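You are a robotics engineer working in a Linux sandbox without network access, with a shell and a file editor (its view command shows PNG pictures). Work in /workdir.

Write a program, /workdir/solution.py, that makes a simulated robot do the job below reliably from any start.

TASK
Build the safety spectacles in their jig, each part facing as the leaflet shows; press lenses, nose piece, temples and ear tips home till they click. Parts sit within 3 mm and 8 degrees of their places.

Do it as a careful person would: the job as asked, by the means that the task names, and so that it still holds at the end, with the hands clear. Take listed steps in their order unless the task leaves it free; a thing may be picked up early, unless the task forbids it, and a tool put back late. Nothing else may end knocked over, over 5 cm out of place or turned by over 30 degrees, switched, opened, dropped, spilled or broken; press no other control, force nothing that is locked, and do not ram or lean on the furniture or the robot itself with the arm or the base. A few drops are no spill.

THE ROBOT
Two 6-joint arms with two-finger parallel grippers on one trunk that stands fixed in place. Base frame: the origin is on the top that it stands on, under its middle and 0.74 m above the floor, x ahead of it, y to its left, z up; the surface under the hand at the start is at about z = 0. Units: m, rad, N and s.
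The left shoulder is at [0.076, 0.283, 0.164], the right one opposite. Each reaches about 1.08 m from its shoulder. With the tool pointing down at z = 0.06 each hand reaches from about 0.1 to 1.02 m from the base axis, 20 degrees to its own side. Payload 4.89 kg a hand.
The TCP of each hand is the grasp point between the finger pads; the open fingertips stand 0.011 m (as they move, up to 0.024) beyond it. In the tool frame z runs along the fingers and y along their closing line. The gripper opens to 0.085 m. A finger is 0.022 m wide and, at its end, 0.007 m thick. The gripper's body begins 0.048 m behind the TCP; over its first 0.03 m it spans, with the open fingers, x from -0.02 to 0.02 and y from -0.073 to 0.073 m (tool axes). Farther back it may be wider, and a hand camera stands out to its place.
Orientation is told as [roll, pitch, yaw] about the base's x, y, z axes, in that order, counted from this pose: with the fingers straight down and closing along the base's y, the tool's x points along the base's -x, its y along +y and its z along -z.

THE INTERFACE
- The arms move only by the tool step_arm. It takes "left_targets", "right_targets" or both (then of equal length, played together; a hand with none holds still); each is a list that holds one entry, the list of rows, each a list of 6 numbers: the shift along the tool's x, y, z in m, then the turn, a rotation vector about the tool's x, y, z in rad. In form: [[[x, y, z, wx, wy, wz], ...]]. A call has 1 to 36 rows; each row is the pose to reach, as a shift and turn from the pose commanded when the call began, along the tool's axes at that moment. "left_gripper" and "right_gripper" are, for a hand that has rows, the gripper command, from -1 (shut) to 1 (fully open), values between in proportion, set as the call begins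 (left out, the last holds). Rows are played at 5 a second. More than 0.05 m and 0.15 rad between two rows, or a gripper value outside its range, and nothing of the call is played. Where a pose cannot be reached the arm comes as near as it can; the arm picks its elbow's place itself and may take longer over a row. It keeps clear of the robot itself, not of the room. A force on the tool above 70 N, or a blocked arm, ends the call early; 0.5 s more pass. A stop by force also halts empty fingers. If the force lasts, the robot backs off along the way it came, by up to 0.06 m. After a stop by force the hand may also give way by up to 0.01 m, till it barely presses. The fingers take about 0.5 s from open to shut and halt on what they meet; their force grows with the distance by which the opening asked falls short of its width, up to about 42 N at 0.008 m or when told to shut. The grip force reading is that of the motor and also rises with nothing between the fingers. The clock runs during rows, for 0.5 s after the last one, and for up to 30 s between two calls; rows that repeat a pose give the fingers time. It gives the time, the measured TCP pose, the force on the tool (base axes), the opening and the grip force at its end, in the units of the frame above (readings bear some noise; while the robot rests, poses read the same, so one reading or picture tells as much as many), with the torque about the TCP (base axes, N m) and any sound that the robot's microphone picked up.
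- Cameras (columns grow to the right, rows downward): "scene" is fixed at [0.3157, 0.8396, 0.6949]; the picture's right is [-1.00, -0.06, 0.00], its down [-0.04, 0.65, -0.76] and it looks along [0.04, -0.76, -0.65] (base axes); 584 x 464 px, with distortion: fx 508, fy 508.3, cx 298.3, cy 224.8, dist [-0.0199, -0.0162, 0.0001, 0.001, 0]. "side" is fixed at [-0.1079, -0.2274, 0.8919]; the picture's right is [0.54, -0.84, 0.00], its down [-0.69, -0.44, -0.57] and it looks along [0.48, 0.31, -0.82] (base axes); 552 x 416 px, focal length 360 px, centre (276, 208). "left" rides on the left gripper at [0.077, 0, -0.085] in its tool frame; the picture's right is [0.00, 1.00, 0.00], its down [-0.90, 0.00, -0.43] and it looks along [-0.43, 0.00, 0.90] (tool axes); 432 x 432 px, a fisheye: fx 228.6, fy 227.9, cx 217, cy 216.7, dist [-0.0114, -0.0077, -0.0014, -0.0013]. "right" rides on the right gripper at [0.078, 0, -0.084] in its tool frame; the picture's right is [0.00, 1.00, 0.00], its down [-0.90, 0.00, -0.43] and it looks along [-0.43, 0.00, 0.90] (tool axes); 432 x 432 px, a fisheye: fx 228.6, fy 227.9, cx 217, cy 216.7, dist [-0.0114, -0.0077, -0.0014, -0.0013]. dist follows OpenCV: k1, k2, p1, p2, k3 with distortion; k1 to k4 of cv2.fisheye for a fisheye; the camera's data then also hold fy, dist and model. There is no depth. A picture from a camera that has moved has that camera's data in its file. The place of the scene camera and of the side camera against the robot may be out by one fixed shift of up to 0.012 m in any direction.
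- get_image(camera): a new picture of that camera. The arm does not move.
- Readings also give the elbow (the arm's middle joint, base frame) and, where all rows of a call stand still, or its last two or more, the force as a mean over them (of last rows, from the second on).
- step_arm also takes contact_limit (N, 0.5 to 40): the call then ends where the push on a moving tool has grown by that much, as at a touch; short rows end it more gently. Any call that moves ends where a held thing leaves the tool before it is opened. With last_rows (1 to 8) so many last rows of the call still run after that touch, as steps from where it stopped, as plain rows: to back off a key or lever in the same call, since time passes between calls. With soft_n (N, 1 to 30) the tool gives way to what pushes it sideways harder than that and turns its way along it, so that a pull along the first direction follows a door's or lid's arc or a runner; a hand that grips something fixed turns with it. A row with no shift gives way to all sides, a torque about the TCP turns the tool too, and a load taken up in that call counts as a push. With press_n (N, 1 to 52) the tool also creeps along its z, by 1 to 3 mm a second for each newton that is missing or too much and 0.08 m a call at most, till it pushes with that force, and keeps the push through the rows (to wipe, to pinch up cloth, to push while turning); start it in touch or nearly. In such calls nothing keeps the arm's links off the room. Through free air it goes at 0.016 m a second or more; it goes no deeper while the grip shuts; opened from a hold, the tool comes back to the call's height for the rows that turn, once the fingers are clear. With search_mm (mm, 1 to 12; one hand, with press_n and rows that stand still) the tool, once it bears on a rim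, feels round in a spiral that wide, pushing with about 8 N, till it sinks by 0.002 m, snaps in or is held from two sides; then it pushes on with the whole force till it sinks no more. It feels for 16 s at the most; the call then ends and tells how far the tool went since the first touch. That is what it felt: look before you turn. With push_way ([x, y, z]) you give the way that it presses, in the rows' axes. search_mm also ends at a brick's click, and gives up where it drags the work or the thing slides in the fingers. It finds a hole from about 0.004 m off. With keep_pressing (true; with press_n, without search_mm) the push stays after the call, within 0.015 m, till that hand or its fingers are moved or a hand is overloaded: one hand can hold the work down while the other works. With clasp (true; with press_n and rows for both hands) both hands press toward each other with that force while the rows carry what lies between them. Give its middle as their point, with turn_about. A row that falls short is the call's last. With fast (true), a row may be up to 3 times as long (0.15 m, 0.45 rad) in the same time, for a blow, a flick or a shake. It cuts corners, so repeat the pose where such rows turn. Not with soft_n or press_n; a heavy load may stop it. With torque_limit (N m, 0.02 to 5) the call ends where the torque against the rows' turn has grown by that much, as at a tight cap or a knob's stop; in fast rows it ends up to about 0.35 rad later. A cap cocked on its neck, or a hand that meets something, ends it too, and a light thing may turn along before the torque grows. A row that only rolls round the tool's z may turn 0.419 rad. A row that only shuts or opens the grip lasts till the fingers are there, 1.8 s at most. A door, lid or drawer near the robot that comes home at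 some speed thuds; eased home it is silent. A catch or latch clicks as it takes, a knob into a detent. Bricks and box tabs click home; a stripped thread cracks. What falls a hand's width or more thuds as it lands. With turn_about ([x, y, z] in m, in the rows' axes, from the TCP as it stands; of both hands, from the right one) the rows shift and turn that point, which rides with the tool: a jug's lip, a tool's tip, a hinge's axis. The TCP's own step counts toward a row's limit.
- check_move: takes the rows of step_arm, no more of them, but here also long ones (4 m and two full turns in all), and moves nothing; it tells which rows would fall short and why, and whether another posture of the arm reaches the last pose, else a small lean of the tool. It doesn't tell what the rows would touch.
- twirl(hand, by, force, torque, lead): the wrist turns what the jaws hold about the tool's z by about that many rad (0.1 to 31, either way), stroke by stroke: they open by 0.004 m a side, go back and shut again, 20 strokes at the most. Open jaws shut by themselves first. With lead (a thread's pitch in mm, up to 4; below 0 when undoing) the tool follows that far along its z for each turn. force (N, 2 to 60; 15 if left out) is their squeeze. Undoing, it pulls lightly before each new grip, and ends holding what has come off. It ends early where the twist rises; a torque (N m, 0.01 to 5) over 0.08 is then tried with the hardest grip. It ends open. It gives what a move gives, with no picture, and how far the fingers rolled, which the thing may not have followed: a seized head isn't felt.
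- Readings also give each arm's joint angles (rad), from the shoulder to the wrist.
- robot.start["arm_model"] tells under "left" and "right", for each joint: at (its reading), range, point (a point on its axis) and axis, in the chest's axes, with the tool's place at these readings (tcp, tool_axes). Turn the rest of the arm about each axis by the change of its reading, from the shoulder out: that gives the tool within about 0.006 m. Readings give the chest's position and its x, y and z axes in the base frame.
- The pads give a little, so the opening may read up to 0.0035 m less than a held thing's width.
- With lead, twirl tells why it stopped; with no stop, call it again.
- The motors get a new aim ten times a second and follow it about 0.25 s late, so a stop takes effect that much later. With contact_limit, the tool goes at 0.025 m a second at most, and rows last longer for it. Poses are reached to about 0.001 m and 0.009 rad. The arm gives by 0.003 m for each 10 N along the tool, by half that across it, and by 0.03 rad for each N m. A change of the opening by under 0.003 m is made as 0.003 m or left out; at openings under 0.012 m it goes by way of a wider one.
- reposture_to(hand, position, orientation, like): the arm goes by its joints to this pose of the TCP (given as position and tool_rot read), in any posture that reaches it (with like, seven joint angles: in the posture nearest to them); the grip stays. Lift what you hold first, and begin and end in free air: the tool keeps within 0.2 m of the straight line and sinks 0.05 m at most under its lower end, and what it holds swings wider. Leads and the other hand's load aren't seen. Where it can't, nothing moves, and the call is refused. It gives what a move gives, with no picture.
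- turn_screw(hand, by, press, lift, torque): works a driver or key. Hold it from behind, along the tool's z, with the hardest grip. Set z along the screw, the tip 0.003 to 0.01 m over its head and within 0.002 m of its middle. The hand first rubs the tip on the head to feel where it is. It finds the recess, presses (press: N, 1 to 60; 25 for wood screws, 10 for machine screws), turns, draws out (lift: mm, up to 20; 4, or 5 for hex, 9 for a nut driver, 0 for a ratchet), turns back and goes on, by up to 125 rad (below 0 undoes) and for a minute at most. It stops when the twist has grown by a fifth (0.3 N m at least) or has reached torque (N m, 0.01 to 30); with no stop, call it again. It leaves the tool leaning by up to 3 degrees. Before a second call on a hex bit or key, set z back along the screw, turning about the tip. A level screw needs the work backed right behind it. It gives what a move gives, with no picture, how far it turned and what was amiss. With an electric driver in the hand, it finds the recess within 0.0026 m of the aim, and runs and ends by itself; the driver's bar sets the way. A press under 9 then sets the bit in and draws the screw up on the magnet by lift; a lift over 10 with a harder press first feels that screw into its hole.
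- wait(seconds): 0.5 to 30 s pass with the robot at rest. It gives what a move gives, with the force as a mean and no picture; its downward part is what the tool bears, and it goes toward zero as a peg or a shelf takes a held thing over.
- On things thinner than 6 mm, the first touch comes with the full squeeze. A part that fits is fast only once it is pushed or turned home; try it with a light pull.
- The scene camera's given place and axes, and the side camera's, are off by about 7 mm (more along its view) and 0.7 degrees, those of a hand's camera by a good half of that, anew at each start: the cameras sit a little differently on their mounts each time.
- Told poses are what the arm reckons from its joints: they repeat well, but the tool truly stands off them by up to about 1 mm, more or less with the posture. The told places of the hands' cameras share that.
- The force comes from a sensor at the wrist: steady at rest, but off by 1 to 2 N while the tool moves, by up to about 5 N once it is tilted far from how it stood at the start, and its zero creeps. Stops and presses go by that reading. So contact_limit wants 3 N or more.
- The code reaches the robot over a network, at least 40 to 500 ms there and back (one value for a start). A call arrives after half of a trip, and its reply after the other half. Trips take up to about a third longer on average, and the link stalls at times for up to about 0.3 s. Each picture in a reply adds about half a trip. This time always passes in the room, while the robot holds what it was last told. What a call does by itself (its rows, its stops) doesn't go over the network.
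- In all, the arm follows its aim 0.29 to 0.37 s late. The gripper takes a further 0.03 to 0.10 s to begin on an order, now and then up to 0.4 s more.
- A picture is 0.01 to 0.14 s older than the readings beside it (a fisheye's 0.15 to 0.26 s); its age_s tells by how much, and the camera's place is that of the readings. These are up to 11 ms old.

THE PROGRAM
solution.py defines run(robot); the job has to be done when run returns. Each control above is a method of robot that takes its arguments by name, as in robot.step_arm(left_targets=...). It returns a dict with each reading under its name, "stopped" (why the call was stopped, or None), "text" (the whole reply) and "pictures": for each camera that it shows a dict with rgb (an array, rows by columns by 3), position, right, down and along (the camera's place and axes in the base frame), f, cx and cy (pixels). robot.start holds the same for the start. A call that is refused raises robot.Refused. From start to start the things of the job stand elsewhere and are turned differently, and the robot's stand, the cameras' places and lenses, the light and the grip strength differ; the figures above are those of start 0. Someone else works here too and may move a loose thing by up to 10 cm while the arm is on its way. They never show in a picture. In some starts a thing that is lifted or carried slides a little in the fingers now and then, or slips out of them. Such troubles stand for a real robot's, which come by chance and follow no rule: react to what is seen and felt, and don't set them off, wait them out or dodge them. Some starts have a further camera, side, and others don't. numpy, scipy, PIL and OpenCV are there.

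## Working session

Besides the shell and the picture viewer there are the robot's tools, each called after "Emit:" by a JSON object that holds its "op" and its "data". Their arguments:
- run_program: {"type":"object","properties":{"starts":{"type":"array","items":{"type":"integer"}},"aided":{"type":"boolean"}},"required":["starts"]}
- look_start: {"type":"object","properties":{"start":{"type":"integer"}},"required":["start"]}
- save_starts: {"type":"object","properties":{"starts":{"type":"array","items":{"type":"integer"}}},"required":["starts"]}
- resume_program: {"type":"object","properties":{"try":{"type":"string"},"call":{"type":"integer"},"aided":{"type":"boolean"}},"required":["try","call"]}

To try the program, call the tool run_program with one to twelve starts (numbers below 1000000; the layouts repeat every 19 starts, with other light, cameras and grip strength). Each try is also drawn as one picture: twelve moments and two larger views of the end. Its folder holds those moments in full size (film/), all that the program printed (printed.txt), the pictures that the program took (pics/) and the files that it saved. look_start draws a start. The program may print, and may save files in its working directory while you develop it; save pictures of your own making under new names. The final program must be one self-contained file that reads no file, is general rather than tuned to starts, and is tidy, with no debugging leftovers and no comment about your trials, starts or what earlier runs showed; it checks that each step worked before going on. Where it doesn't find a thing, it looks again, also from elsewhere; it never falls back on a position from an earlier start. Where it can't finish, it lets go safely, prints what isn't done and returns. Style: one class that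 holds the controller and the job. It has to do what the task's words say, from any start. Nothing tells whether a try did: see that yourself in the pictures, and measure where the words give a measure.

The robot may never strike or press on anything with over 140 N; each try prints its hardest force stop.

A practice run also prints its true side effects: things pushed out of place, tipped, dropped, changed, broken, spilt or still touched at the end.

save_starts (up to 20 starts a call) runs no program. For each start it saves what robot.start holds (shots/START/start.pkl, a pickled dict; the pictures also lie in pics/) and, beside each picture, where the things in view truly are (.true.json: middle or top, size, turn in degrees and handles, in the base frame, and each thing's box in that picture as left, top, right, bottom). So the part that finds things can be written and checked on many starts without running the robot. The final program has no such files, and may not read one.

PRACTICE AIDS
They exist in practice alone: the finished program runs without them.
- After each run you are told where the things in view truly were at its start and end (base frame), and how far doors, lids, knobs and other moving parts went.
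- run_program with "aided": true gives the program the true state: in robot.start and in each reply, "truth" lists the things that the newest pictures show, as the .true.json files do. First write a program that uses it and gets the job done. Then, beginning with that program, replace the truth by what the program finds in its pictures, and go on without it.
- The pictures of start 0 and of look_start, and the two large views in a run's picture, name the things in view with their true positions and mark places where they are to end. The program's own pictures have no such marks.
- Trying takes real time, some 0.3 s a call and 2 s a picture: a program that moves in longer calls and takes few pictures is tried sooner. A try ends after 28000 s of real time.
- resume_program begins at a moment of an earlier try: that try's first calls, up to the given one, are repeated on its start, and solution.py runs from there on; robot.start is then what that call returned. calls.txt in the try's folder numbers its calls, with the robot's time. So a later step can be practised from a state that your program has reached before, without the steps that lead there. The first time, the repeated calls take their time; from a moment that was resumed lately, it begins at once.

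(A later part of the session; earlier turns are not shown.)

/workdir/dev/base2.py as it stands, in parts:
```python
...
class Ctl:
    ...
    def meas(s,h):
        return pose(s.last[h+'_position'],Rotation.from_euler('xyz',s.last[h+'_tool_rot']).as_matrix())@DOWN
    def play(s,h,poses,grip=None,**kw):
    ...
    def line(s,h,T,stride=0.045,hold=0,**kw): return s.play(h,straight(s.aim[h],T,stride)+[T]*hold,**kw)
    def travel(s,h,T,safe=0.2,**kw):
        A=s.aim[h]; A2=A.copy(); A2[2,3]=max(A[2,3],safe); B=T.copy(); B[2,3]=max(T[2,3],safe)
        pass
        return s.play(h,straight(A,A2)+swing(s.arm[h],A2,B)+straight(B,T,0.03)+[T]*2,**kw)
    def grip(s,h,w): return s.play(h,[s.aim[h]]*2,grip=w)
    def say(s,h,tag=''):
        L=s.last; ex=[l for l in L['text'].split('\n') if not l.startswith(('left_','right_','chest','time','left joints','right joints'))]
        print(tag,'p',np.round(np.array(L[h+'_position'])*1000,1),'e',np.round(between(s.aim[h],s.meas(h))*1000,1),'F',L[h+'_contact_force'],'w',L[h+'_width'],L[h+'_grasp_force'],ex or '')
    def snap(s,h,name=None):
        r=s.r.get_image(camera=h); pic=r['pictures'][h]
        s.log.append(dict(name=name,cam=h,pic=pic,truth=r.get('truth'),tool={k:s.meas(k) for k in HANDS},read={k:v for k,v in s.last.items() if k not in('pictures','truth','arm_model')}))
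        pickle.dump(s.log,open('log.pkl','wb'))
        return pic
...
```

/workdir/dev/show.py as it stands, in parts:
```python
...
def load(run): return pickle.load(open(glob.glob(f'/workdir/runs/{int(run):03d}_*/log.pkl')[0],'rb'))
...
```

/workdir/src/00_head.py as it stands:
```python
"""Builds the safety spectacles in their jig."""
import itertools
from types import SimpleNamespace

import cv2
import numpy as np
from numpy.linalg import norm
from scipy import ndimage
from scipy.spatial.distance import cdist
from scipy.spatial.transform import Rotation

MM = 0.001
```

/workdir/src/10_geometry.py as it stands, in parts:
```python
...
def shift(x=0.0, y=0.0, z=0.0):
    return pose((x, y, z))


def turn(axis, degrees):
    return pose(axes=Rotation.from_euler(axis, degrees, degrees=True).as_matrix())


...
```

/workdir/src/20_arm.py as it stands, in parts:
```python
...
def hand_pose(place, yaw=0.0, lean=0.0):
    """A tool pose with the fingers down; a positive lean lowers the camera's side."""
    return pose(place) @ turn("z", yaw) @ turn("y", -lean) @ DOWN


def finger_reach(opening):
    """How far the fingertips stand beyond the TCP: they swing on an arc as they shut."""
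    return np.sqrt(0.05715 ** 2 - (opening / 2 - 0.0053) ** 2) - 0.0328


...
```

```bash
cd /workdir; cat dev/lib.py dev/base2.py dev/cam.py dev/show.py dev/mont.py dev/truth.py
```

```text
import glob as _g
for _f in sorted(_g.glob('/workdir/src/*.py')): exec(compile(open(_f).read(),_f,'exec'))
from show import load
from mont import mont
from cam import View
def mkview(pic):
    R=np.array([pic['right'],pic['down'],pic['along']],float).T; u,_,vt=np.linalg.svd(R)
    op=np.zeros(pic['rgb'].shape[:2],np.float32); cv2.circle(op,(int(pic['cx']),int(pic['cy'])),int(pic['f']*1.02),1,-1)
    return SimpleNamespace(rgb=pic['rgb'].astype(np.float32),told=pose(pic['position'],u@vt),focal=np.array([pic['f'],pic['fy']]),centre=np.array([pic['cx'],pic['cy']]),dist=np.array(pic['dist']),open=op)
def draw(view,shape,T,sc=4,pad=15,col=(0,255,255)):
    i,j,s,n=outline(view,shape,T); C=np.concatenate(shape); uv=pixels(view,apply(T,C[i]+s*(C[j]-C[i])))
    lo=np.clip(uv.min(0)-pad,0,9999).astype(int); hi=(uv.max(0)+pad).astype(int)
    im=cv2.resize(np.clip(view.rgb[lo[1]:hi[1],lo[0]:hi[0],::-1],0,255).astype(np.uint8),None,fx=sc,fy=sc,interpolation=cv2.INTER_CUBIC)
    for p in uv: cv2.circle(im,tuple(np.rint((p-lo+0.5)*sc-0.5).astype(int)),1,col,-1)
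    return im
def shapefit(views,likes,build,x0,sig,reaches=(8,5,3,2,2,2)):
    """build(x)-> shape, list of camera-from-object poses"""
    x0=np.array(x0,float); x=x0.copy(); sig=np.array(sig,float)
    for reach in reaches:
        shape,Ts=build(x); C=np.concatenate(shape); obs=[]
        for v,l,T in zip(views,likes,Ts):
            i,j,s,n=outline(v,shape,T); uv=pixels(v,apply(T,C[i]+s*(C[j]-C[i]))); o,w,_=find_edges(v,l,uv,n,reach)
            obs.append((i,j,s,n,uv+o[:,None]*n,w))
        def res(x):
            shape,Ts=build(x); C=np.concatenate(shape)
            return np.concatenate([((pixels(v,apply(T,C[i]+s*(C[j]-C[i])))-t)*n).sum(1) for v,T,(i,j,s,n,t,w) in zip(views,Ts,obs)])
        W=np.concatenate([o[5] for o in obs]); r=res(x)
        J=np.array([(res(x+e)-r)/0.01 for e in np.diag(sig*0.01)]).T; dz=np.zeros(len(x))
        for _ in range(5):
            w=W/(1+((r+J@dz)/(0.25*reach))**2)
            H=J.T@(J*w[:,None])+np.eye(len(x)); dz=-np.linalg.solve(H,J.T@(w*r)+(x-x0)/sig)
        x=x+dz*sig
    r=res(x); print('median px',np.median(np.abs(r[W>0.3])),'n',(W>0.3).sum(),'of',len(W))
    return x,np.sqrt(np.diag(np.linalg.inv(H)))*sig

import pickle, time
class Ctl:
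    def __init__(s, robot):
        s.r=robot; s.last=robot.start; s.aim={h:s.meas(h) for h in HANDS}; s.log=[]
        am=robot.start.get('arm_model') or ARM
        s.arm={h:arm_build(am[h],np.array(robot.start['chest position'])) for h in HANDS}
    def meas(s,h):
        return pose(s.last[h+'_position'],Rotation.from_euler('xyz',s.last[h+'_tool_rot']).as_matrix())@DOWN
    def play(s,h,poses,grip=None,**kw):
        while poses:
            part,poses=poses[:20],poses[20:]
            a={h+'_targets':[[untwist(inverse(s.aim[h])@T).tolist() for T in part]]}
            if grip is not None: a[h+'_gripper']=float(np.clip(grip/0.085*2-1,-1,1))
            s.last=s.r.step_arm(**a,**kw); s.aim[h]=part[-1]
            d,an=gap(s.meas(h),s.aim[h])
            if s.last['stopped'] or 'press_n' in kw or d>0.02 or an>3:
                s.aim[h]=s.meas(h); print('  resync',s.last['stopped'],round(d,4),round(an,1)); break
        return s.last
    def line(s,h,T,stride=0.045,hold=0,**kw): return s.play(h,straight(s.aim[h],T,stride)+[T]*hold,**kw)
    def travel(s,h,T,safe=0.2,**kw):
        A=s.aim[h]; A2=A.copy(); A2[2,3]=max(A[2,3],safe); B=T.copy(); B[2,3]=max(T[2,3],safe)
        pass
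        return s.play(h,straight(A,A2)+swing(s.arm[h],A2,B)+straight(B,T,0.03)+[T]*2,**kw)
    def grip(s,h,w): return s.play(h,[s.aim[h]]*2,grip=w)
    def say(s,h,tag=''):
        L=s.last; ex=[l for l in L['text'].split('\n') if not l.startswith(('left_','right_','chest','time','left joints','right joints'))]
        print(tag,'p',np.round(np.array(L[h+'_position'])*1000,1),'e',np.round(between(s.aim[h],s.meas(h))*1000,1),'F',L[h+'_contact_force'],'w',L[h+'_width'],L[h+'_grasp_force'],ex or '')
    def snap(s,h,name=None):
        r=s.r.get_image(camera=h); pic=r['pictures'][h]
        s.log.append(dict(name=name,cam=h,pic=pic,truth=r.get('truth'),tool={k:s.meas(k) for k in HANDS},read={k:v for k,v in s.last.items() if k not in('pictures','truth','arm_model')}))
        pickle.dump(s.log,open('log.pkl','wb'))
        return pic
    def view(s,h,name,target,yaw,lean,dist,elev,safe=0.18):
        T=hand_pose(target,yaw,lean); d=apply(turn('z',yaw)@turn('y',-elev),[0,0,-1.0])
        T[:3,3]-=d*dist+T[:3,:3]@CAMERA
        s.travel(h,T,safe); s.say(h,name); s.snap(h,name)
ARM= {'left': {'at': [-0.11606, 0.1494, 0.0, 1.4008, 1.55125, 1.57045, -0.11554], 'range': [[-2.96706, 2.96706], [-1.65806, 1.95477], [0.0, 0.0], [0.03491, 2.86234], [-1.15192, 4.76475], [-2.96706, 2.96706], [-3.05433, 3.05433]], 'point': [[0.06, 0.42, 0.0], [0.076, 0.2829, 0.0], [0.076, 0.2829, 0.0], [0.1236, 0.4204, 0.4203], [0.5129, 0.4657, 0.4284], [0.5276, 0.3396, 0.4284], [0.627, 0.3512, 0.3285]], 'axis': [[0.0, 0.0, -1.0], [-0.1158, 0.9933, 0.0], [0.0, 0.0, 0.0], [-0.1158, 0.9933, 0.0], [0.1158, -0.9933, 0.0], [0.9933, 0.1158, 0.0012], [-0.0012, 0.0002, 1.0]], 'slides': [False, False, False, False, False, False, False], 'tcp': [0.6272, 0.3511, 0.1865], 'tool_axes': [[-1.0, -0.0004, -0.0012], [-0.0004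, 1.0, -0.0002], [0.0012, -0.0002, -1.0]]}, 'right': {'at': [0.2803, 0.11606, 0.0, 1.43449, 1.55073, 1.57062, 0.28047], 'range': [[-2.96706, 2.96706], [-1.65806, 1.95477], [0.0, 0.0], [0.03491, 2.86234], [-1.15192, 4.76475], [-2.96706, 2.96706], [-3.05433, 3.05433]], 'point': [[0.06, -0.42, 0.0], [0.0218, -0.2874, 0.0], [0.0218, -0.2874, 0.0], [0.1054, -0.3997, 0.4222], [0.482, -0.2913, 0.4301], [0.4469, -0.1692, 0.4301], [0.543, -0.1415, 0.3301]], 'axis': [[0.0, 0.0, 1.0], [-0.2766, 0.961, 0.0], [0.0, 0.0, 0.0], [-0.2766, 0.961, 0.0], [0.2766, -0.961, 0.0], [-0.961, -0.2766, -0.0001], [0.0001, 0.0001, -1.0]], 'slides': [False, False, False, False, False, False, False], 'tcp': [0.543, -0.1415, 0.188], 'tool_axes': [[-1.0, 0.0002, -0.0001], [0.0002, 1.0, 0.0001], [0.0001, 0.0001, -1.0]]}}
import numpy as np, cv2
from scipy.spatial.transform import Rotation as Rot
class View:
    def __init__(s,pic,d=np.zeros(6)):
        s.pic=pic; s.rgb=pic['rgb']
        R=np.array([pic['right'],pic['down'],pic['along']],float).T
        u,_,vt=np.linalg.svd(R); s.R0=u@vt; s.p0=np.array(pic['position'],float)
        s.f=np.array([pic['f'],pic.get('fy',pic['f'])]); s.c=np.array([pic['cx'],pic['cy']]); s.k=np.array(pic['dist'])
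        s.set(d)
    def set(s,d):
        s.p=s.p0+s.R0@d[:3]; s.R=s.R0@Rot.from_rotvec(d[3:]).as_matrix(); return s
    def project(s,P):
        Q=(np.asarray(P)-s.p)@s.R
        r=np.hypot(Q[...,0],Q[...,1])+1e-12; t=np.arctan2(r,Q[...,2]); t2=t*t; k=s.k
        td=t*(1+t2*(k[0]+t2*(k[1]+t2*(k[2]+t2*k[3]))))
        return Q[...,:2]*(td/r)[...,None]*s.f+s.c
    def ray(s,uv):
        m=(np.asarray(uv,float)-s.c)/s.f; td=np.linalg.norm(m,axis=-1)+1e-12; t=td.copy(); k=s.k
        for _ in range(6):
            t2=t*t; t=td/(1+t2*(k[0]+t2*(k[1]+t2*(k[2]+t2*k[3]))))
        return np.concatenate([m*(np.sin(t)/td)[...,None],np.cos(t)[...,None]],-1)@s.R.T
    def ortho(s,o,ex,ey,xr,yr,res,grid=5):
        """mm ranges; picture x along ex, picture up along ey"""
        X,Y=np.meshgrid(np.arange(xr[0],xr[1],res),np.arange(yr[1],yr[0],-res))
        P=np.array(o)+(X[...,None]*np.array(ex)+Y[...,None]*np.array(ey))/1000
        uv=s.project(P).astype(np.float32)
        im=cv2.remap(s.rgb[:,:,::-1].copy(),uv[...,0],uv[...,1],cv2.INTER_CUBIC)
        if grid:
            ov=im.copy()
            for x in range(int(np.ceil(xr[0]/grid))*grid,int(xr[1])+1,grid):
                u=int(round((x-xr[0])/res)); cv2.line(ov,(u,0),(u,9999),(255,255,255))
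            for y in range(int(np.ceil(yr[0]/grid))*grid,int(yr[1])+1,grid):
                v=int(round((yr[1]-y)/res)); cv2.line(ov,(0,v),(9999,v),(255,255,255))
            im=cv2.addWeighted(im,0.75,ov,0.25,0)
            for x in range(int(np.ceil(xr[0]/grid))*grid,int(xr[1])+1,grid): cv2.putText(im,str(x),(int((x-xr[0])/res)+2,12),0,0.4,(0,255,255))
            for y in range(int(np.ceil(yr[0]/grid))*grid,int(yr[1])+1,grid): cv2.putText(im,str(y),(2,int((yr[1]-y)/res)-2),0,0.4,(0,255,255))
        return im
import pickle,cv2,sys,glob
from mont import mont
def load(run): return pickle.load(open(glob.glob(f'/workdir/runs/{int(run):03d}_*/log.pkl')[0],'rb'))
if __name__=='__main__':
    L=load(sys.argv[1]); out=sys.argv[2]; cols=int(sys.argv[3]); sc=float(sys.argv[4]); x0,y0,x1,y1=map(int,sys.argv[5].split(','))
    ims=[]
    for i,l in enumerate(L):
        if l['name'] in sys.argv[6:] or str(i) in sys.argv[6:]:
            im=l['pic']['rgb'][y0:y1,x0:x1,::-1].copy(); cv2.putText(im,str(i),(2,10),0,0.35,(0,255,255)); ims.append(im)
    mont(ims,out,cols,sc)
import cv2, sys, numpy as np
def mont(files, out, cols=3, scale=1.0):
    ims=[cv2.imread(f) if isinstance(f,str) else f for f in files]
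    ims=[cv2.resize(i,None,fx=scale,fy=scale,interpolation=cv2.INTER_CUBIC) for i in ims]
    h=max(i.shape[0] for i in ims); w=max(i.shape[1] for i in ims)
    rows=(len(ims)+cols-1)//cols
    M=np.zeros((rows*h,cols*w,3),np.uint8)
    for k,i in enumerate(ims):
        M[(k//cols)*h:(k//cols)*h+i.shape[0],(k%cols)*w:(k%cols)*w+i.shape[1]]=i
    cv2.imwrite(out,M)
if __name__=='__main__':
    mont(sys.argv[4:],sys.argv[1],int(sys.argv[2]),float(sys.argv[3]))
import json,glob
def truth(i):
    T={}
    for f in glob.glob(f'/workdir/shots/{i}/pics/*.true.json'):
        for t in json.load(open(f))['things']:
            T[(t['name'],tuple(t.get('centre',t.get('top',()))))]=t
    return [T[k] for k in sorted(T)]
if __name__=='__main__':
  seen=set()
  ab={'ear tip':'tip','leaflet':'leaf','nose piece':'nose','safety frame temple':'tem','safety lens':'lens','side shield':'sh','temple holder':'hold','lens rest':'rest','safety frame front':'front'}
  for i in range(20):
    s=[]
    for t in truth(i):
        if t['name'] not in ab or 'size' not in t:
            if t['name'] not in seen: print('   NEW',t); seen.add(t['name'])
            continue
        if ab[t['name']] in('tip','tem','lens'): continue
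        s.append(f"{ab[t['name']]}({t['centre'][0]*1000:.0f},{t['centre'][1]*1000:.0f},{t['centre'][2]*1000:.0f}|{t['yaw']:.0f})")
    print(i,' '.join(s))
```

```bash
cd /workdir; python dev/truth.py; python - <<'E'
import json
t=json.load(open('/workdir/shots/4/pics/000_scene.true.json'))
for x in t['things']: print({k:v for k,v in x.items() if k!='box'})
print([k for k in t])
E
ls shots/4/pics runs/007_start0 runs/005_start0
```

```text
   NEW {'name': 'sealed poly bag box', 'centre': [0.68, -0.37, 0.035], 'size': [0.17, 0.12, 0.07], 'yaw': -93.0, 'tilt': 0, 'foot_top_z': [0.0, 0.07], 'box': [-32, 198, 8, 223]}
   NEW {'name': 'sealed screw box', 'centre': [0.67, 0.674, 0.105], 'size': [0.17, 0.12, 0.07], 'yaw': -86.0, 'tilt': 0, 'foot_top_z': [0.07, 0.14], 'box': [338, 155, 430, 240]}
0 leaf(555,65,133|-92) nose(222,96,6|90) sh(180,41,17|-112) sh(184,-105,17|89) hold(325,-103,15|-111)
1 leaf(633,-19,133|-89) rest(389,156,11|-98) nose(196,229,6|166) front(300,-50,30|-90) sh(187,-292,17|57) sh(398,-237,29|99) hold(404,-255,15|-88)
2 leaf(563,19,133|-87) rest(308,276,11|-94) nose(409,82,6|-84) sh(146,-92,17|86) sh(173,-237,17|172) hold(279,-191,15|-87)
3 leaf(619,64,133|-93) nose(196,31,6|82) front(300,0,30|-90) sh(228,-349,17|-124) sh(396,-42,17|-8) hold(382,-218,15|-88)
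   NEW {'name': 'safety frame bench lamp switch', 'centre': [0.637, 0.753, 0.341], 'handles': [[0.635, 0.753, 0.353]], 'moves': 'turns', 'axis': [0.0, 1.0, 0.0], 'pivot': [0.64, 0.753, 0.34], 'now': 20.0, 'shut_open': [0.0, 20.0], 'box': [399, 320, 435, 363]}
   NEW {'name': 'steel test ball', 'centre': [0.194, 0.492, 0.012], 'size': [0.016, 0.016, 0.016], 'yaw': -75.0, 'tilt': 0, 'foot_top_z': [0.004, 0.02], 'box': [227, 14, 237, 21]}
4 leaf(532,65,133|-96) rest(226,336,11|-94) nose(420,379,6|163) front(200,100,30|-90) sh(174,228,5|139) sh(266,-138,17|1)
5 leaf(501,-25,133|-93) nose(316,162,6|-111) sh(103,67,17|-160) sh(272,107,5|146)
   NEW {'name': 'odds tin', 'centre': [0.275, 0.406, 0.009], 'size': [0.052, 0.052, 0.018], 'yaw': -128.0, 'tilt': 0, 'foot_top_z': [0.0, 0.018], 'box': [259, -25, 313, 13]}
6 leaf(595,24,133|-87) nose(450,100,6|-51) sh(346,40,25|167) sh(462,-197,4|125) hold(359,-205,15|-57)
7 leaf(555,92,133|-89) nose(175,252,11|147) front(300,100,30|-90) sh(401,30,17|31) sh(414,-177,17|6) hold(291,-148,15|-104)
8 leaf(524,90,133|-90) rest(311,266,11|-82) nose(140,-20,6|20) front(250,50,30|-90) sh(193,95,22|51) sh(314,-61,17|134)
9 leaf(596,0,133|-88) rest(307,220,11|-86) nose(375,-101,6|78) front(300,0,30|-90) sh(216,-307,29|111) sh(383,103,17|71)
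10 leaf(587,34,133|-88) rest(321,267,11|-91) nose(215,-6,6|-7) front(300,50,30|-90) sh(308,-73,9|-93) sh(333,-306,17|104) hold(372,-174,15|-91)
11 leaf(530,114,133|-108) nose(145,18,6|-8) front(250,0,30|-90) sh(163,-320,17|-31) sh(377,-208,17|-96)
12 leaf(518,-88,133|-90) nose(85,27,6|-96) sh(260,-92,25|-89) sh(348,-179,17|129)
13 leaf(610,66,133|-88) rest(315,305,11|-95) nose(187,104,6|134) front(300,100,30|-90) sh(216,-100,29|-48) sh(425,-59,17|38) hold(207,-115,15|-124)
14 leaf(600,-13,133|-90) nose(386,77,6|-142) sh(384,9,17|75) sh(391,-69,17|180)
15 leaf(637,-20,133|-91) rest(249,214,11|-67) nose(431,96,6|29) front(300,0,30|-90) sh(359,-3,17|-162) sh(450,-97,17|-69)
16 leaf(599,206,133|-88) rest(306,330,11|-75) nose(135,118,6|177) sh(208,-242,17|-43) sh(283,-266,17|-38)
17 leaf(567,16,133|-77) nose(376,-34,6|39) front(250,0,30|-90) sh(317,109,17|-166) sh(361,-193,17|144)
18 leaf(597,97,133|-100) rest(205,221,11|-101) nose(401,-19,6|43) front(300,0,30|-90) sh(225,-152,17|-38) sh(396,-222,29|4) hold(348,-249,15|-81)
19 leaf(555,65,133|-92) nose(222,96,6|90) sh(180,41,17|-112) sh(184,-105,17|89) hold(325,-103,15|-111)
{'name': 'side shield', 'centre': [0.174, 0.228, 0.005], 'size': [0.009, 0.038, 0.035], 'yaw': 139.0, 'tilt': 90, 'foot_top_z': [0.0, 0.009]}
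{'name': 'side shield', 'centre': [0.266, -0.138, 0.017], 'size': [0.009, 0.038, 0.035], 'yaw': 1.0, 'tilt': 0, 'foot_top_z': [0.0, 0.035]}
{'name': 'nose piece', 'centre': [0.42, 0.379, 0.006], 'size': [0.02, 0.028, 0.016], 'yaw': 163.0, 'tilt': 15, 'foot_top_z': [-0.005, 0.018]}
{'name': 'safety lens', 'centre': [0.259, 0.379, 0.025], 'size': [0.049, 0.034, 0.008], 'yaw': -94.0, 'tilt': 0, 'foot_top_z': [0.021, 0.029]}
{'name': 'safety frame temple', 'centre': [0.131, -0.114, 0.066], 'size': [0.005, 0.011, 0.122], 'yaw': -67.0, 'tilt': 0, 'foot_top_z': [0.006, 0.127]}
{'name': 'ear tip', 'centre': [0.173, -0.227, 0.034], 'size': [0.009, 0.025, 0.043], 'yaw': -67.0, 'tilt': 0, 'foot_top_z': [0.012, 0.055]}
{'name': 'safety lens', 'centre': [0.252, 0.289, 0.025], 'size': [0.049, 0.034, 0.008], 'yaw': -94.0, 'tilt': 0, 'foot_top_z': [0.021, 0.029]}
{'name': 'safety frame temple', 'centre': [0.197, -0.086, 0.066], 'size': [0.005, 0.011, 0.122], 'yaw': -67.0, 'tilt': 0, 'foot_top_z': [0.006, 0.127]}
{'name': 'ear tip', 'centre': [0.239, -0.199, 0.034], 'size': [0.009, 0.025, 0.043], 'yaw': -67.0, 'tilt': 0, 'foot_top_z': [0.012, 0.055]}
{'name': 'leaflet', 'centre': [0.532, 0.065, 0.133], 'size': [0.42, 0.193, 0.265], 'yaw': -96.0, 'tilt': 0, 'foot_top_z': [0.0, 0.265]}
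{'name': 'sealed screw box', 'centre': [0.57, 0.624, 0.105], 'size': [0.17, 0.12, 0.07], 'yaw': -86.0, 'tilt': 0, 'foot_top_z': [0.07, 0.14]}
{'name': 'safety frame bench lamp switch', 'centre': [0.637, 0.753, 0.341], 'handles': [[0.635, 0.753, 0.353]], 'moves': 'turns', 'axis': [0.0, 1.0, 0.0], 'pivot': [0.64, 0.753, 0.34], 'now': 20.0, 'shut_open': [0.0, 20.0]}
{'name': 'sealed screw box', 'centre': [0.57, 0.63, 0.035], 'size': [0.17, 0.12, 0.07], 'yaw': -93.0, 'tilt': 0, 'foot_top_z': [0.0, 0.07]}
{'name': 'safety frame front', 'centre': [0.2, 0.1, 0.03], 'size': [0.143, 0.041, 0.008], 'yaw': -90.0, 'tilt': 0, 'foot_top_z': [0.026, 0.034]}
{'name': 'steel test ball', 'centre': [0.194, 0.492, 0.012], 'size': [0.016, 0.016, 0.016], 'yaw': -75.0, 'tilt': 0, 'foot_top_z': [0.004, 0.02]}
{'name': 'lens rest', 'centre': [0.226, 0.336, 0.011], 'size': [0.17, 0.14, 0.021], 'yaw': -94.0, 'tilt': 0, 'foot_top_z': [0.0, 0.021]}
['time_s', 'things']
runs/005_start0:
calls.txt
film
film.png
log.pkl
pics
printed.txt
solution.py

runs/007_start0:
calls.txt
checks.pkl
film
film.png
log.pkl
pics
printed.txt
solution.py

shots/4/pics:
000_left.json
000_left.png
000_left.true.json
000_right.json
000_right.png
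000_right.true.json
000_scene.json
000_scene.png
000_scene.true.json
000_side.json
000_side.png
000_side.true.json
```

View /workdir/start0/pics/000_scene.png

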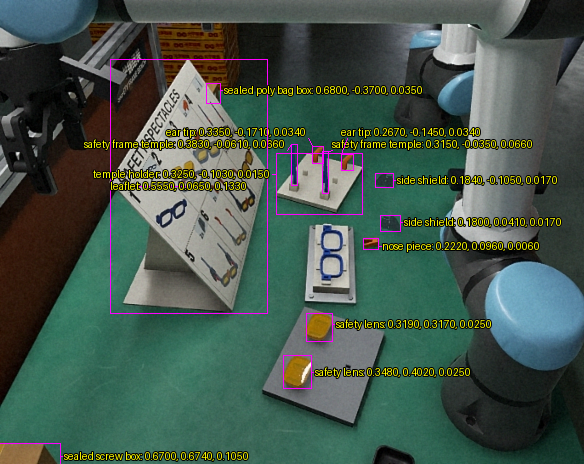

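```bash
cd /workdir; cat dev/e3.py; cat dev/m8.py; python - <<'E'
import pickle
L=pickle.load(open('/workdir/runs/005_start0/log.pkl','rb'))
T={}
for l in L:
    tr=l['truth']
    tr=tr['things'] if isinstance(tr,dict) else tr
    for t in tr or []:
        T[(t['name'],tuple(t.get('centre',())))]={k:v for k,v in t.items() if k!='box'}
for k in sorted(T): print(T[k])
print(type(L[0]['truth']))
E
```

```text
def run(robot):
    c=Ctl(robot); h='right'
    parkL=hand_pose([0.5,0.45,0.38]); c.travel('left',parkL)
    eye=hand_pose([0.36,-0.03,0.30],115,-90)@turn("z",12); campos=apply(eye,CAMERA); ahead=eye[:3,2]
    def show(name,G,opening,drop,dist):
        c.travel(h,shift(z=0.03)@G,0.33,grip=opening); c.line(h,G,0.01); c.say(h,name); c.snap(h,name+'_pre')
        c.grip(h,0); c.say(h,'gripped'); c.line(h,shift(z=0.04)@G,0.005); c.say(h,'lifted')
        at=campos+ahead*dist+[0,0,drop-0.02]
        c.travel(h,hand_pose(at+ahead*0.14+[0,0,0.03],25),0.3); c.snap(h,name+'_own')
        c.travel('left',eye,0.33); c.say('left','eye')
        c.travel(h,hand_pose(at,25)); c.say(h,'show'); c.snap('left',name)
        c.travel(h,hand_pose(at,115)); c.say(h,'show'); c.snap('left',name)
        T=hand_pose(at-[0,0,drop],115,45)@shift(z=-drop)
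        c.travel(h,T); c.say(h,'show'); c.snap('left',name)
        c.travel(h,hand_pose(at+ahead*0.1+[0,0,-0.04],115)); c.snap('left',name+'_far')
        c.travel(h,hand_pose(at+ahead*0.14+[0,0,-0.06],25)); c.snap('left',name+'_far')
        c.travel('left',parkL,0.33)
        c.travel(h,shift(z=0.04)@G,0.3); c.line(h,G,0.005,contact_limit=6); c.say(h,'back'); c.grip(h,opening); c.line(h,shift(z=0.05)@G)
    show('lens',hand_pose([0.319,0.317,0.025+finger_reach(.034)],-109+180),0.05,0.024,0.08)
    show('nose',hand_pose([0.214,0.096,0.006+finger_reach(.012)],0),0.035,0.022,0.07)
    show('tip',hand_pose([0.335+0.0056,-0.171-0.002,0.026+finger_reach(.009)],-21),0.03,0.024,0.07)
    show('shield',hand_pose([0.173,-0.105,0.012+finger_reach(.009)],0),0.03,0.024,0.07)
    show('temple',hand_pose([0.315,-0.035,0.10+finger_reach(.004)],-21),0.03,0.09,0.07)
from lib import *
import pickle
M=pickle.load(open('mounts.pkl','rb'))
L7=load(7); L3=load(3); L4=load(4); L5=pickle.load(open('../runs/005_start0/log.pkl','rb'))
def box(x0,x1,y0,y1,z0,z1): return np.array(list(itertools.product((x0,x1),(y0,y1),(z0,z1))))*MM
def oval(a,b,z,e,n=32):
    t=(np.arange(n)+.5)*2*np.pi/n; c,s=np.cos(t),np.sin(t); c,s=np.sign(c)*abs(c)**.8,np.sign(s)*abs(s)**.8; r=(abs(c)**e+abs(s)**e)**(-1/e)
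    return np.c_[a*r*c,b*r*s,np.full(n,z)]*MM
def lg(rgb): a=np.log(rgb+6); return a[...,0],a[...,1],a[...,2]
def ramp(x,a,b): return np.clip((x-a)/(b-a),0,1).astype(np.float32)
def orange(rgb): r,g,b=lg(rgb); return ramp(r-g,0.15,0.5)
def amber(rgb): r,g,b=lg(rgb); return ramp((r+g)/2-b,0.2,0.7)*ramp(r-g,-.1,0.05)
def blue(rgb): r,g,b=lg(rgb); return ramp(b-np.maximum(r,g),.1,.4)
def notgreen(rgb): r,g,b=lg(rgb); return ramp(g-(r+b)/2,0.33,0.18)
ims=[]
def run(name,ls,like,P,make,T0,sigT,sig=None,show=(0,1),sc=4):
    V=[mkview(l['pic']) for l in ls]; C=[v.told@twist(M[0,l['cam']][:6]) for v,l in zip(V,ls)]
    def build(x):
        T=nudge(T0,x[:6]); return make(SimpleNamespace(**dict(zip(P,x[6:])))),[inverse(c)@T for c in C]
    x,sd=shapefit(V,[like(v.rgb) for v in V],build,np.r_[np.zeros(6),list(P.values())],np.r_[sigT,[(sig or {}).get(k,1) for k in P]],(10,8,5,3,3,2,2,2))
    print(name,np.round(x[:6]*1000,1),{k:round(float(a),1) for k,a in zip(P,x[6:])})
    sh,Ts=build(x)
    for k in show:
        im=draw(V[k],sh,Ts[k],sc,8); f=380/max(im.shape[:2]); ims.append(cv2.resize(im,None,fx=f,fy=f,interpolation=cv2.INTER_AREA))
def nose(p):
    out=[box(-p.w,p.w,-p.d,p.d,0,p.h),box(-1.9,1.9,-2.9,2.9,-p.peg,0)]
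    for s in(-1,1): out.append(np.r_[box(s*p.a0,s*p.a1,-p.d,-p.d,p.z0,p.z1),box(s*p.b0,s*p.b1,-p.l,-p.l,p.z2,p.z3)])
    return out
run('nose',L7[3:7]+[l for l in L5 if l['name']=='nose piece']+[L4[7]],orange,dict(w=6,d=5,h=11,peg=4.5,a0=2.5,a1=6,b0=6.5,b1=10,l=22,z0=0,z1=11,z2=0,z3=11),nose,
    shift(.222,.096,.006)@turn('z',90)@turn('x',15)@shift(0,.009,-.003),[.002]*3+[.001,.1,.05],show=(0,1,3))
def ring(t,y0,y1,z0,z1,c):
    return np.array([(sx*(t-c*a),y0+(y1-y0)*u,z0+(z1-z0)*u) for sx in(-1,1) for a,u in((1,0),(0,.15),(0,.85),(1,1))])*MM
def tip(p):
    R=[ring(p.t0,-p.w,p.w,0,0,p.c),ring(p.t0,-p.w,p.w,p.z1,p.z1,p.c),ring(p.t2,p.a2,p.b2,p.z2,p.z2+3,p.c),ring(p.t3,p.a3,p.b3,p.z3,p.z3+5,p.c),ring(p.t4,p.a4,p.b4,p.z4,p.z5,p.c)]
    return [np.r_[a,b] for a,b in zip(R,R[1:])]
hold=[l for l in L5 if l['name']=='temple holder']
run('tip',L7[7:10]+hold[:3]+[L4[14]][:0],orange,dict(t0=4.5,w=6,c=1,z1=15,t2=4.3,a2=-7,b2=3.5,z2=23,t3=3.5,a3=-14,b3=-5.5,z3=33,t4=3,a4=-19,b4=-13,z4=40,z5=43),tip,shift(.3406,-.173,.012)@turn('z',-111),[.002]*2+[.0003,.001,.001,.02],show=(0,1,2))
def temple(p):
    R=[box(-p.t0,p.t0,-p.w0,p.w0,15,15),box(-p.t1,p.t1,-p.w1,p.w1,40,40),box(-p.t2,p.t2,-p.w2,p.w2,65,65),box(-p.t3,p.t3,-p.w3,p.w3,90,90),box(-p.t4,p.t4,-p.w4,p.w4,p.h,p.h)]
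    return [np.r_[a,b] for a,b in zip(R,R[1:])]
run('temple',L7[10:12]+hold,blue,dict(t0=2.3,w0=5.5,t1=2.2,w1=5,t2=2,w2=4.5,t3=1.8,w3=3.5,t4=1.8,w4=3.5,h=115),temple,shift(.315,-.035,.012)@turn('z',-111),[.002]*2+[.0001,.01,.01,.03],show=(0,1))
def lens(p): return [np.r_[oval(p.a0,p.b0,0,p.e),oval(p.a,p.b,p.z1,p.e),oval(p.a*.6,p.b*.6,p.z2,p.e)]]
run('lens',L7[12:14]+[l for l in L5 if l['name']=='lens rest'],amber,dict(a0=24.5,b0=17,a=24.5,b=17,e=3.6,z1=5.5,z2=7.5),lens,shift(.319,.317,.021)@turn('z',-109),[.002]*2+[.0003,.001,.001,.03])
def shield(p):
    o=[(-8,0),(-p.y0,0),(-p.y1,p.z1),(-p.y2,p.z2),(-p.y3,p.z3),(-8,p.z3-1)]
    return [box(-p.t,p.t,-p.w,p.w,0,p.h),np.array([(s*p.u,y,z) for s in(-1,1) for y,z in o])*MM]
run('shield',L3[13:15]+[l for l in L5 if l['name']=='side shield' and l['tool'][l['cam']][1,3]<-0.05]+[L7[0],L7[2]],notgreen,dict(t=4.5,w=8,h=24,u=1.2,y0=30,y1=28,z1=15,y2=19,z2=30,y3=10,z3=35),shield,shift(.184,-.105,0)@turn('z',89)@shift(0,.011,0),[.002]*2+[.001,.001,.001,.03])
run('holder',hold+L7[7:12]+[L7[0]],notgreen,dict(a=85,b=70,h=12),lambda p:[box(-p.a,p.a,-p.b,p.b,0,p.h)],shift(.325,-.103,0)@turn('z',-111),[.002]*2+[.001,.001,.001,.03],show=(),sc=1)
run('rest',[l for l in L5 if l['name']=='lens rest']+L7[12:14],notgreen,dict(a=85,b=70,h=12),lambda p:[box(-p.a,p.a,-p.b,p.b,0,p.h)],shift(.305,.369,0)@turn('z',-109),[.002]*2+[.0003,.001,.001,.03],sig=dict(h=5),show=(),sc=1)
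run('jig',L3[:13],notgreen,dict(a=95,b=43,h=6,c=80,d=33,k=26),lambda p:[box(-p.a,p.a,-p.b,p.b,0,p.h),box(-p.c,p.c,-p.d,p.d,0,p.k)],shift(.3,.15,0)@turn('z',-90),[.002]*2+[.0003,.001,.001,.03],sig=dict(h=3,a=3,b=3,k=.01),show=(),sc=1)
mont(ims,'../v/a.png',5)
d=M[0,'right'][:6]; A=turn('z',-111)
mont([View(hold[1]['pic'],d).ortho([.325,-.103,z],A[:3,0],A[:3,1],(-95,95),(-75,75),0.3,10) for z in(.012,.03)]+[View(L3[4]['pic'],d).ortho([.3,.15,.028],[0,-1,0],[1,0,0],(-100,100),(-75,75),0.3,10)],'../v/b.png',3)
{'name': 'ear tip', 'centre': [0.267, -0.145, 0.034], 'size': [0.009, 0.025, 0.043], 'yaw': -111.0, 'tilt': 0, 'foot_top_z': [0.012, 0.055]}
{'name': 'ear tip', 'centre': [0.335, -0.171, 0.034], 'size': [0.009, 0.025, 0.043], 'yaw': -111.0, 'tilt': 0, 'foot_top_z': [0.012, 0.055]}
{'name': 'leaflet', 'centre': [0.555, 0.065, 0.133], 'size': [0.42, 0.193, 0.265], 'yaw': -92.0, 'tilt': 0, 'foot_top_z': [0.0, 0.265]}
{'name': 'lens rest', 'centre': [0.305, 0.369, 0.011], 'size': [0.17, 0.14, 0.021], 'yaw': -109.0, 'tilt': 0, 'foot_top_z': [0.0, 0.021]}
{'name': 'nose piece', 'centre': [0.222, 0.096, 0.006], 'size': [0.02, 0.028, 0.016], 'yaw': 90.0, 'tilt': 15, 'foot_top_z': [-0.005, 0.018]}
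{'name': 'odds tin', 'centre': [0.218, 0.532, 0.009], 'size': [0.052, 0.052, 0.018], 'yaw': -108.0, 'tilt': 0, 'foot_top_z': [0.0, 0.018]}
{'name': 'safety frame front', 'centre': [0.3, 0.15, 0.03], 'size': [0.143, 0.041, 0.008], 'yaw': -90.0, 'tilt': 0, 'foot_top_z': [0.026, 0.034]}
{'name': 'safety frame temple', 'centre': [0.315, -0.035, 0.066], 'size': [0.005, 0.011, 0.122], 'yaw': -111.0, 'tilt': 0, 'foot_top_z': [0.006, 0.127]}
{'name': 'safety frame temple', 'centre': [0.383, -0.061, 0.066], 'size': [0.005, 0.011, 0.122], 'yaw': -111.0, 'tilt': 0, 'foot_top_z': [0.006, 0.127]}
{'name': 'safety lens', 'centre': [0.319, 0.317, 0.025], 'size': [0.049, 0.034, 0.008], 'yaw': -109.0, 'tilt': 0, 'foot_top_z': [0.021, 0.029]}
{'name': 'safety lens', 'centre': [0.348, 0.402, 0.025], 'size': [0.049, 0.034, 0.008], 'yaw': -109.0, 'tilt': 0, 'foot_top_z': [0.021, 0.029]}
{'name': 'sealed poly bag box', 'centre': [0.68, -0.37, 0.035], 'size': [0.17, 0.12, 0.07], 'yaw': -93.0, 'tilt': 0, 'foot_top_z': [0.0, 0.07]}
{'name': 'sealed screw box', 'centre': [0.67, 0.674, 0.105], 'size': [0.17, 0.12, 0.07], 'yaw': -86.0, 'tilt': 0, 'foot_top_z': [0.07, 0.14]}
{'name': 'side shield', 'centre': [0.18, 0.041, 0.017], 'size': [0.009, 0.038, 0.035], 'yaw': -112.0, 'tilt': 0, 'foot_top_z': [0.0, 0.035]}
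{'name': 'side shield', 'centre': [0.184, -0.105, 0.017], 'size': [0.009, 0.038, 0.035], 'yaw': 89.0, 'tilt': 0, 'foot_top_z': [0.0, 0.035]}
{'name': 'steel test ball', 'centre': [0.218, 0.532, 0.012], 'size': [0.016, 0.016, 0.016], 'yaw': -108.0, 'tilt': 0, 'foot_top_z': [0.004, 0.02]}
{'name': 'temple holder', 'centre': [0.325, -0.103, 0.015], 'size': [0.17, 0.14, 0.03], 'yaw': -111.0, 'tilt': 0, 'foot_top_z': [0.0, 0.03]}
<class 'list'>
```

```bash
cd /workdir; cat > dev/mk.sh <<'E'
#!/bin/bash
# explorer build: mk.sh file
cd /workdir; cat src/00_head.py src/10_geometry.py src/15_shapes.py src/20_arm.py dev/base2.py dev/$1 > solution.py
E
chmod +x dev/mk.sh
cat > dev/e7.py <<'E'
def tr(c,name):
    r=c.r.get_image(camera='scene'); print('   TRUE',[(t['centre'],t['yaw'],t['tilt']) for t in r['truth'] if t['name']==name])
def run(robot):
    c=Ctl(robot); h='right'
    c.travel('left',hand_pose([0.5,0.46,0.41]))
    F=shift(.3,.15,.026)@turn('z',-90)
    def fetch(P,g,opening):
        G=P@g
        c.travel(h,shift(z=0.03)@G,0.2,grip=opening); c.line(h,G,0.01); c.grip(h,0); c.say(h,'gripped'); c.line(h,shift(z=0.04)@G,0.01)
    for P,sx in ((shift(.319,.317,.021)@turn('z',-109),-1),(shift(.348,.402,.021)@turn('z',-109),1)):
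        g=hand_pose([0,0,0.0043+finger_reach(.034)],180)
        fetch(P,g,0.05)
        G=F@shift(sx*.033,0,.0015)@g
        c.travel(h,shift(z=0.012)@G,0.12); c.snap(h,'lens_above')
        c.line(h,shift(z=-0.002)@G,0.001,contact_limit=4); c.say(h,'touch'); print('dz',(c.meas(h)[2,3]-G[2,3])*1000); tr(c,'safety lens')
        if sx<0:
            for f in (5,10,15,20,30):
                c.play(h,[c.aim[h]]*4,press_n=f); c.say(h,f'press{f}'); print('dz',(c.meas(h)[2,3]-G[2,3])*1000)
            print(c.last['text'])
            tr(c,'safety lens')
        c.grip(h,0.045); c.line(h,shift(z=0.02)@G,0.01); c.grip(h,0); tr(c,'safety lens')
        Pz=F@shift(sx*.033,0,.009)@hand_pose([0,0,finger_reach(0)],180)
        c.line(h,shift(z=0.006)@Pz,0.01); c.line(h,shift(z=-0.004)@Pz,0.001,contact_limit=4); c.say(h,'touch'); print('dz',(c.meas(h)[2,3]-Pz[2,3])*1000)
        for f in (5,10,15,20,30,40):
            c.play(h,[c.aim[h]]*4,press_n=f); c.say(h,f'press{f}'); print('dz',(c.meas(h)[2,3]-Pz[2,3])*1000)
        c.line(h,shift(z=0.04)@Pz,0.01); tr(c,'safety lens'); c.snap(h,'lens_done')
E
dev/mk.sh e7.py
```

```text
(no output)
```

Emit:
{"op": "run_program", "data": {"starts": [0], "aided": true}}

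```text
start 0: the program ran to its end; ended at 84 s after 53 calls; force stops 0; side effects: none; picture: runs/008_start0/film.png
truly, at the start (base frame, m): side shield middle [0.184, -0.105, 0.017], turned 89.0 degrees; side shield middle [0.18, 0.041, 0.017], turned -112.0 degrees; nose piece middle [0.222, 0.096, 0.006], turned 90.0 degrees; safety lens middle [0.348, 0.402, 0.025], turned -109.0 degrees; safety frame temple middle [0.315, -0.035, 0.066], turned -111.0 degrees; ear tip middle [0.267, -0.145, 0.034], turned -111.0 degrees; safety lens middle [0.319, 0.317, 0.025], turned -109.0 degrees; safety frame temple middle [0.383, -0.061, 0.066], turned -111.0 degrees; ear tip middle [0.335, -0.171, 0.034], turned -111.0 degrees; leaflet middle [0.555, 0.065, 0.133], turned -92.0 degrees; sealed screw box middle [0.67, 0.674, 0.105], turned -86.0 degrees; temple holder middle [0.325, -0.103, 0.015], turned -111.0 degrees; sealed poly bag box middle [0.68, -0.37, 0.035], turned -93.0 degrees
truly, at the end (base frame, m): side shield middle [0.184, -0.105, 0.017], turned 89.0 degrees; side shield middle [0.18, 0.041, 0.017], turned -112.0 degrees; nose piece middle [0.222, 0.096, 0.006], turned 90.0 degrees; safety lens middle [0.3, 0.118, 0.031], turned -90.0 degrees; safety frame temple middle [0.315, -0.035, 0.066], turned -111.0 degrees; ear tip middle [0.267, -0.145, 0.034], turned -111.0 degrees; safety lens middle [0.3, 0.184, 0.031], turned -90.0 degrees; safety frame temple middle [0.383, -0.061, 0.066], turned -111.0 degrees; ear tip middle [0.335, -0.171, 0.034], turned -111.0 degrees; safety frame front middle [0.3, 0.151, 0.03], turned -90.0 degrees; temple holder middle [0.325, -0.103, 0.015], turned -111.0 degrees; leaflet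 middle [0.555, 0.065, 0.133], turned -92.0 degrees; lens rest middle [0.305, 0.369, 0.011], turned -109.0 degrees; sealed screw box middle [0.67, 0.674, 0.105], turned -86.0 degrees; steel test ball middle [0.218, 0.532, 0.012], turned -108.0 degrees; odds tin middle [0.218, 0.532, 0.009], turned -108.0 degrees
s20 p [299.8 183.2  59.7] e [0. 0. 0. 0. 0. 0.] F [-3.3, -1.8, 19.9] w 0.0 32.0 
dz 0.5962874673365592
  resync None 0.0009 0.2
press30 p [299.6 183.1  58.8] e [0. 0. 0. 0. 0. 0.] F [-4.7, -4.5, 29.1] w 0.0 32.1 ['heard: snap']
dz -0.3037125326634457
  resync None 0.0002 0.0
press40 p [299.7 183.1  58.6] e [0. 0. 0. 0. 0. 0.] F [-6.2, -7.7, 40.0] w 0.0 32.0 
dz -0.5037125326634445
   TRUE [([0.348, 0.402, 0.025], -109.0, 0), ([0.3, 0.183, 0.031], -90.0, 0)]
gripped p [347.2 401.6  35.2] e [ -0.8  -0.4 -13.2   1.9  -0.6   1.8] F [-2.1, -2.2, 9.9] w 0.0339 42.0 
  resync stopped in row 4 (right hand): the force on the tool changed by as much as was asked; the commanded pose now lies on the row's line, as far along as the tool got 0.0024 0.2
touch p [300.5 116.6  55.3] e [0. 0. 0. 0. 0. 0.] F [-1.1, 0.6, 0.3] w 0.0339 41.8 ["stopped in row 4 (right hand): the force on the tool changed by as much as was asked; the commanded pose now lies on the row's line, as far along as the tool got"]
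dz 0.3604567412282267
   TRUE [([0.3, 0.118, 0.046], -89.0, 3), ([0.3, 0.184, 0.031], -90.0, 0)]
   TRUE [([0.3, 0.118, 0.033], -90.0, 0), ([0.3, 0.183, 0.031], -90.0, 0)]
  resync stopped in row 9 (right hand): the force on the tool changed by as much as was asked; the commanded pose now lies on the row's line, as far along as the tool got 0.005 0.2
touch p [299.7 116.7  60.1] e [0. 0. 0. 0. 0. 0.] F [0.5, 0.4, 1.6] w 0.0 31.2 ["stopped in row 9 (right hand): the force on the tool changed by as much as was asked; the commanded pose now lies on the row's line, as far along as the tool got"]
dz 0.9962874673365568
  resync None 0.0001 0.0
press5 p [299.8 116.7  60.1] e [0. 0. 0. 0. 0. 0.] F [0.1, -0.3, 5.6] w 0.0 31.8 
dz 0.9962874673365568
  resync None 0.0002 0.1
press10 p [299.9 116.8  59.9] e [0. 0. 0. 0. 0. 0.] F [-0.9, -1.7, 10.2] w 0.0 31.6 
dz 0.7962874673365581
  resync None 0.0001 0.1
press15 p [300.  116.9  59.9] e [0. 0. 0. 0. 0. 0.] F [-2.2, -2.7, 15.1] w 0.0 32.0 
dz 0.7962874673365581
  resync None 0.0001 0.0
press20 p [300.  116.9  59.8] e [0. 0. 0. 0. 0. 0.] F [-3.0, -4.7, 20.2] w 0.0 31.9 
dz 0.6962874673365551
  resync None 0.0012 0.1
press30 p [299.7 116.5  58.7] e [0. 0. 0. 0. 0. 0.] F [-5.0, -7.4, 29.3] w 0.0 31.3 ['heard: snap']
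dz -0.40371253266344165
  resync None 0.0001 0.0
press40 p [299.7 116.5  58.6] e [0. 0. 0. 0. 0. 0.] F [-6.5, -9.7, 39.5] w 0.0 31.7 
dz -0.5037125326634445
   TRUE [([0.3, 0.118, 0.031], -90.0, 0), ([0.3, 0.184, 0.031], -90.0, 0)]
```

```bash
cd /workdir; grep -v resync runs/008_start0/printed.txt | cut -c1-260 | head -60
```

```text
gripped p [319.2 317.3  49. ] e [ 0.2  0.3  0.6  1.2 -2.5 -2.2] F [0.0, -0.7, 1.2] w 0.0339 41.4 
touch p [300.3 183.3  56.7] e [0. 0. 0. 0. 0. 0.] F [0.0, 0.8, 0.8] w 0.0339 42.5 ["stopped in row 14 (right hand): the force on the tool changed by as much as was asked; the commanded pose now lies on the row's line, as far along as the tool got"]
dz 1.760456741228225
   TRUE [([0.348, 0.402, 0.025], -109.0, 0), ([0.3, 0.183, 0.033], -90.0, 0)]
press5 p [300.4 183.4  56.7] e [0. 0. 0. 0. 0. 0.] F [-0.9, -1.0, 4.9] w 0.0339 41.6 
dz 1.760456741228225
press10 p [300.5 183.6  56.6] e [0. 0. 0. 0. 0. 0.] F [-1.4, -2.2, 11.4] w 0.0339 41.8 
dz 1.6604567412282223
press15 p [300.5 183.6  56.5] e [0. 0. 0. 0. 0. 0.] F [-2.0, -0.3, 13.6] w 0.0339 41.2 
dz 1.5604567412282264
press20 p [300.5 183.6  56.5] e [0. 0. 0. 0. 0. 0.] F [-3.3, -2.1, 20.1] w 0.0339 41.8 
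dz 1.5604567412282264
press30 p [300.6 183.6  56.4] e [0. 0. 0. 0. 0. 0.] F [-4.7, -5.0, 29.2] w 0.0339 41.7 
dz 1.4604567412282234
time: 27.7
left_position: [0.5, 0.4597, 0.4105]
left_tool_rot: [0.004, 0.002, 0.0]
left_contact_force: [-0.1, 0.0, -0.8]
left_mean force: [-0.12, -0.11, -0.72]
left_torque: [0.0, -0.03, -0.01]
left_width: 0.0851
left_grasp_force: 0.0
left_joint angles: [-0.396, -0.154, 0.0, 1.548, 1.396, 1.574, -0.396]
left_elbow: [0.0029, 0.3889, 0.584]
right_position: [0.3006, 0.1836, 0.0564]
right_tool_rot: [-0.004, -0.002, 1.569]
right_contact_force: [-4.7, -5.0, 29.2]
right_mean force: [-4.62, -4.38, 27.4]
right_torque: [-0.2, 0.12, -0.09]
right_width: 0.0339
right_grasp_force: 41.7
right_joint angles: [0.984, 0.539, 0.0, 1.66, 2.203, 1.573, -0.585]
right_elbow: [0.175, -0.2342, 0.5289]
right joints allow a turn about the tool's z of: [3.491, -2.443]
chest position: [0.0001, 0.0, 0.164]
chest axes: [[1.0, 0.0, 0.0003], [0.0, 1.0, 0.0002], [-0.0003, -0.0002, 1.0]]
   TRUE [([0.348, 0.402, 0.025], -109.0, 0), ([0.301, 0.183, 0.032], -90.0, 0)]
   TRUE [([0.348, 0.402, 0.025], -109.0, 0), ([0.3, 0.183, 0.033], -90.0, 0)]
touch p [299.7 183.2  60. ] e [0. 0. 0. 0. 0. 0.] F [-0.5, 0.6, 0.9] w 0.0 27.2 ["stopped in row 4 (right hand): the force on the tool changed by as much as was asked; the commanded pose now lies on the row's line, as far along as the tool got"]
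dz 0.896287467336554
press5 p [299.8 182.9  60. ] e [0. 0. 0. 0. 0. 0.] F [-0.3, 0.2, 4.1] w 0.0 32.2 
dz 0.896287467336554
press10 p [299.8 183.1  59.9] e [0. 0. 0. 0. 0. 0.] F [-1.3, 1.2, 8.3] w 0.0 31.7 
dz 0.7962874673365581
press15 p [299.8 183.3  59.8] e [0. 0. 0. 0. 0. 0.] F [-2.8, -2.7, 15.7] w 0.0 32.1 
dz 0.6962874673365551
press20 p [299.8 183.2  59.7] e [0. 0. 0. 0. 0. 0.] F [-3.3, -1.8, 19.9] w 0.0 32.0 
dz 0.5962874673365592
press30 p [299.6 183.1  58.8] e [0. 0. 0. 0. 0. 0.] F [-4.7, -4.5, 29.1] w 0.0 32.1 ['heard: snap']
dz -0.3037125326634457
press40 p [299.7 183.1  58.6] e [0. 0. 0. 0. 0. 0.] F [-6.2, -7.7, 40.0] w 0.0 32.0 
dz -0.5037125326634445
   TRUE [([0.348, 0.402, 0.025], -109.0, 0), ([0.3, 0.183, 0.031], -90.0, 0)]
gripped p [347.2 401.6  35.2] e [ -0.8  -0.4 -13.2   1.9  -0.6   1.8] F [-2.1, -2.2, 9.9] w 0.0339 42.0 
touch p [300.5 116.6  55.3] e [0. 0. 0. 0. 0. 0.] F [-1.1, 0.6, 0.3] w 0.0339 41.8 ["stopped in row 4 (right hand): the force on the tool changed by as much as was asked; the commanded pose now lies on the row's line, as far along as the tool got"]
dz 0.3604567412282267
   TRUE [([0.3, 0.118, 0.046], -89.0, 3), ([0.3, 0.184, 0.031], -90.0, 0)]
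   TRUE [([0.3, 0.118, 0.033], -90.0, 0), ([0.3, 0.183, 0.031], -90.0, 0)]
touch p [299.7 116.7  60.1] e [0. 0. 0. 0. 0. 0.] F [0.5, 0.4, 1.6] w 0.0 31.2 ["stopped in row 9 (right hand): the force on the tool changed by as much as was asked; the commanded pose now lies on the row's line, as far along as the tool got"]
dz 0.9962874673365568
```

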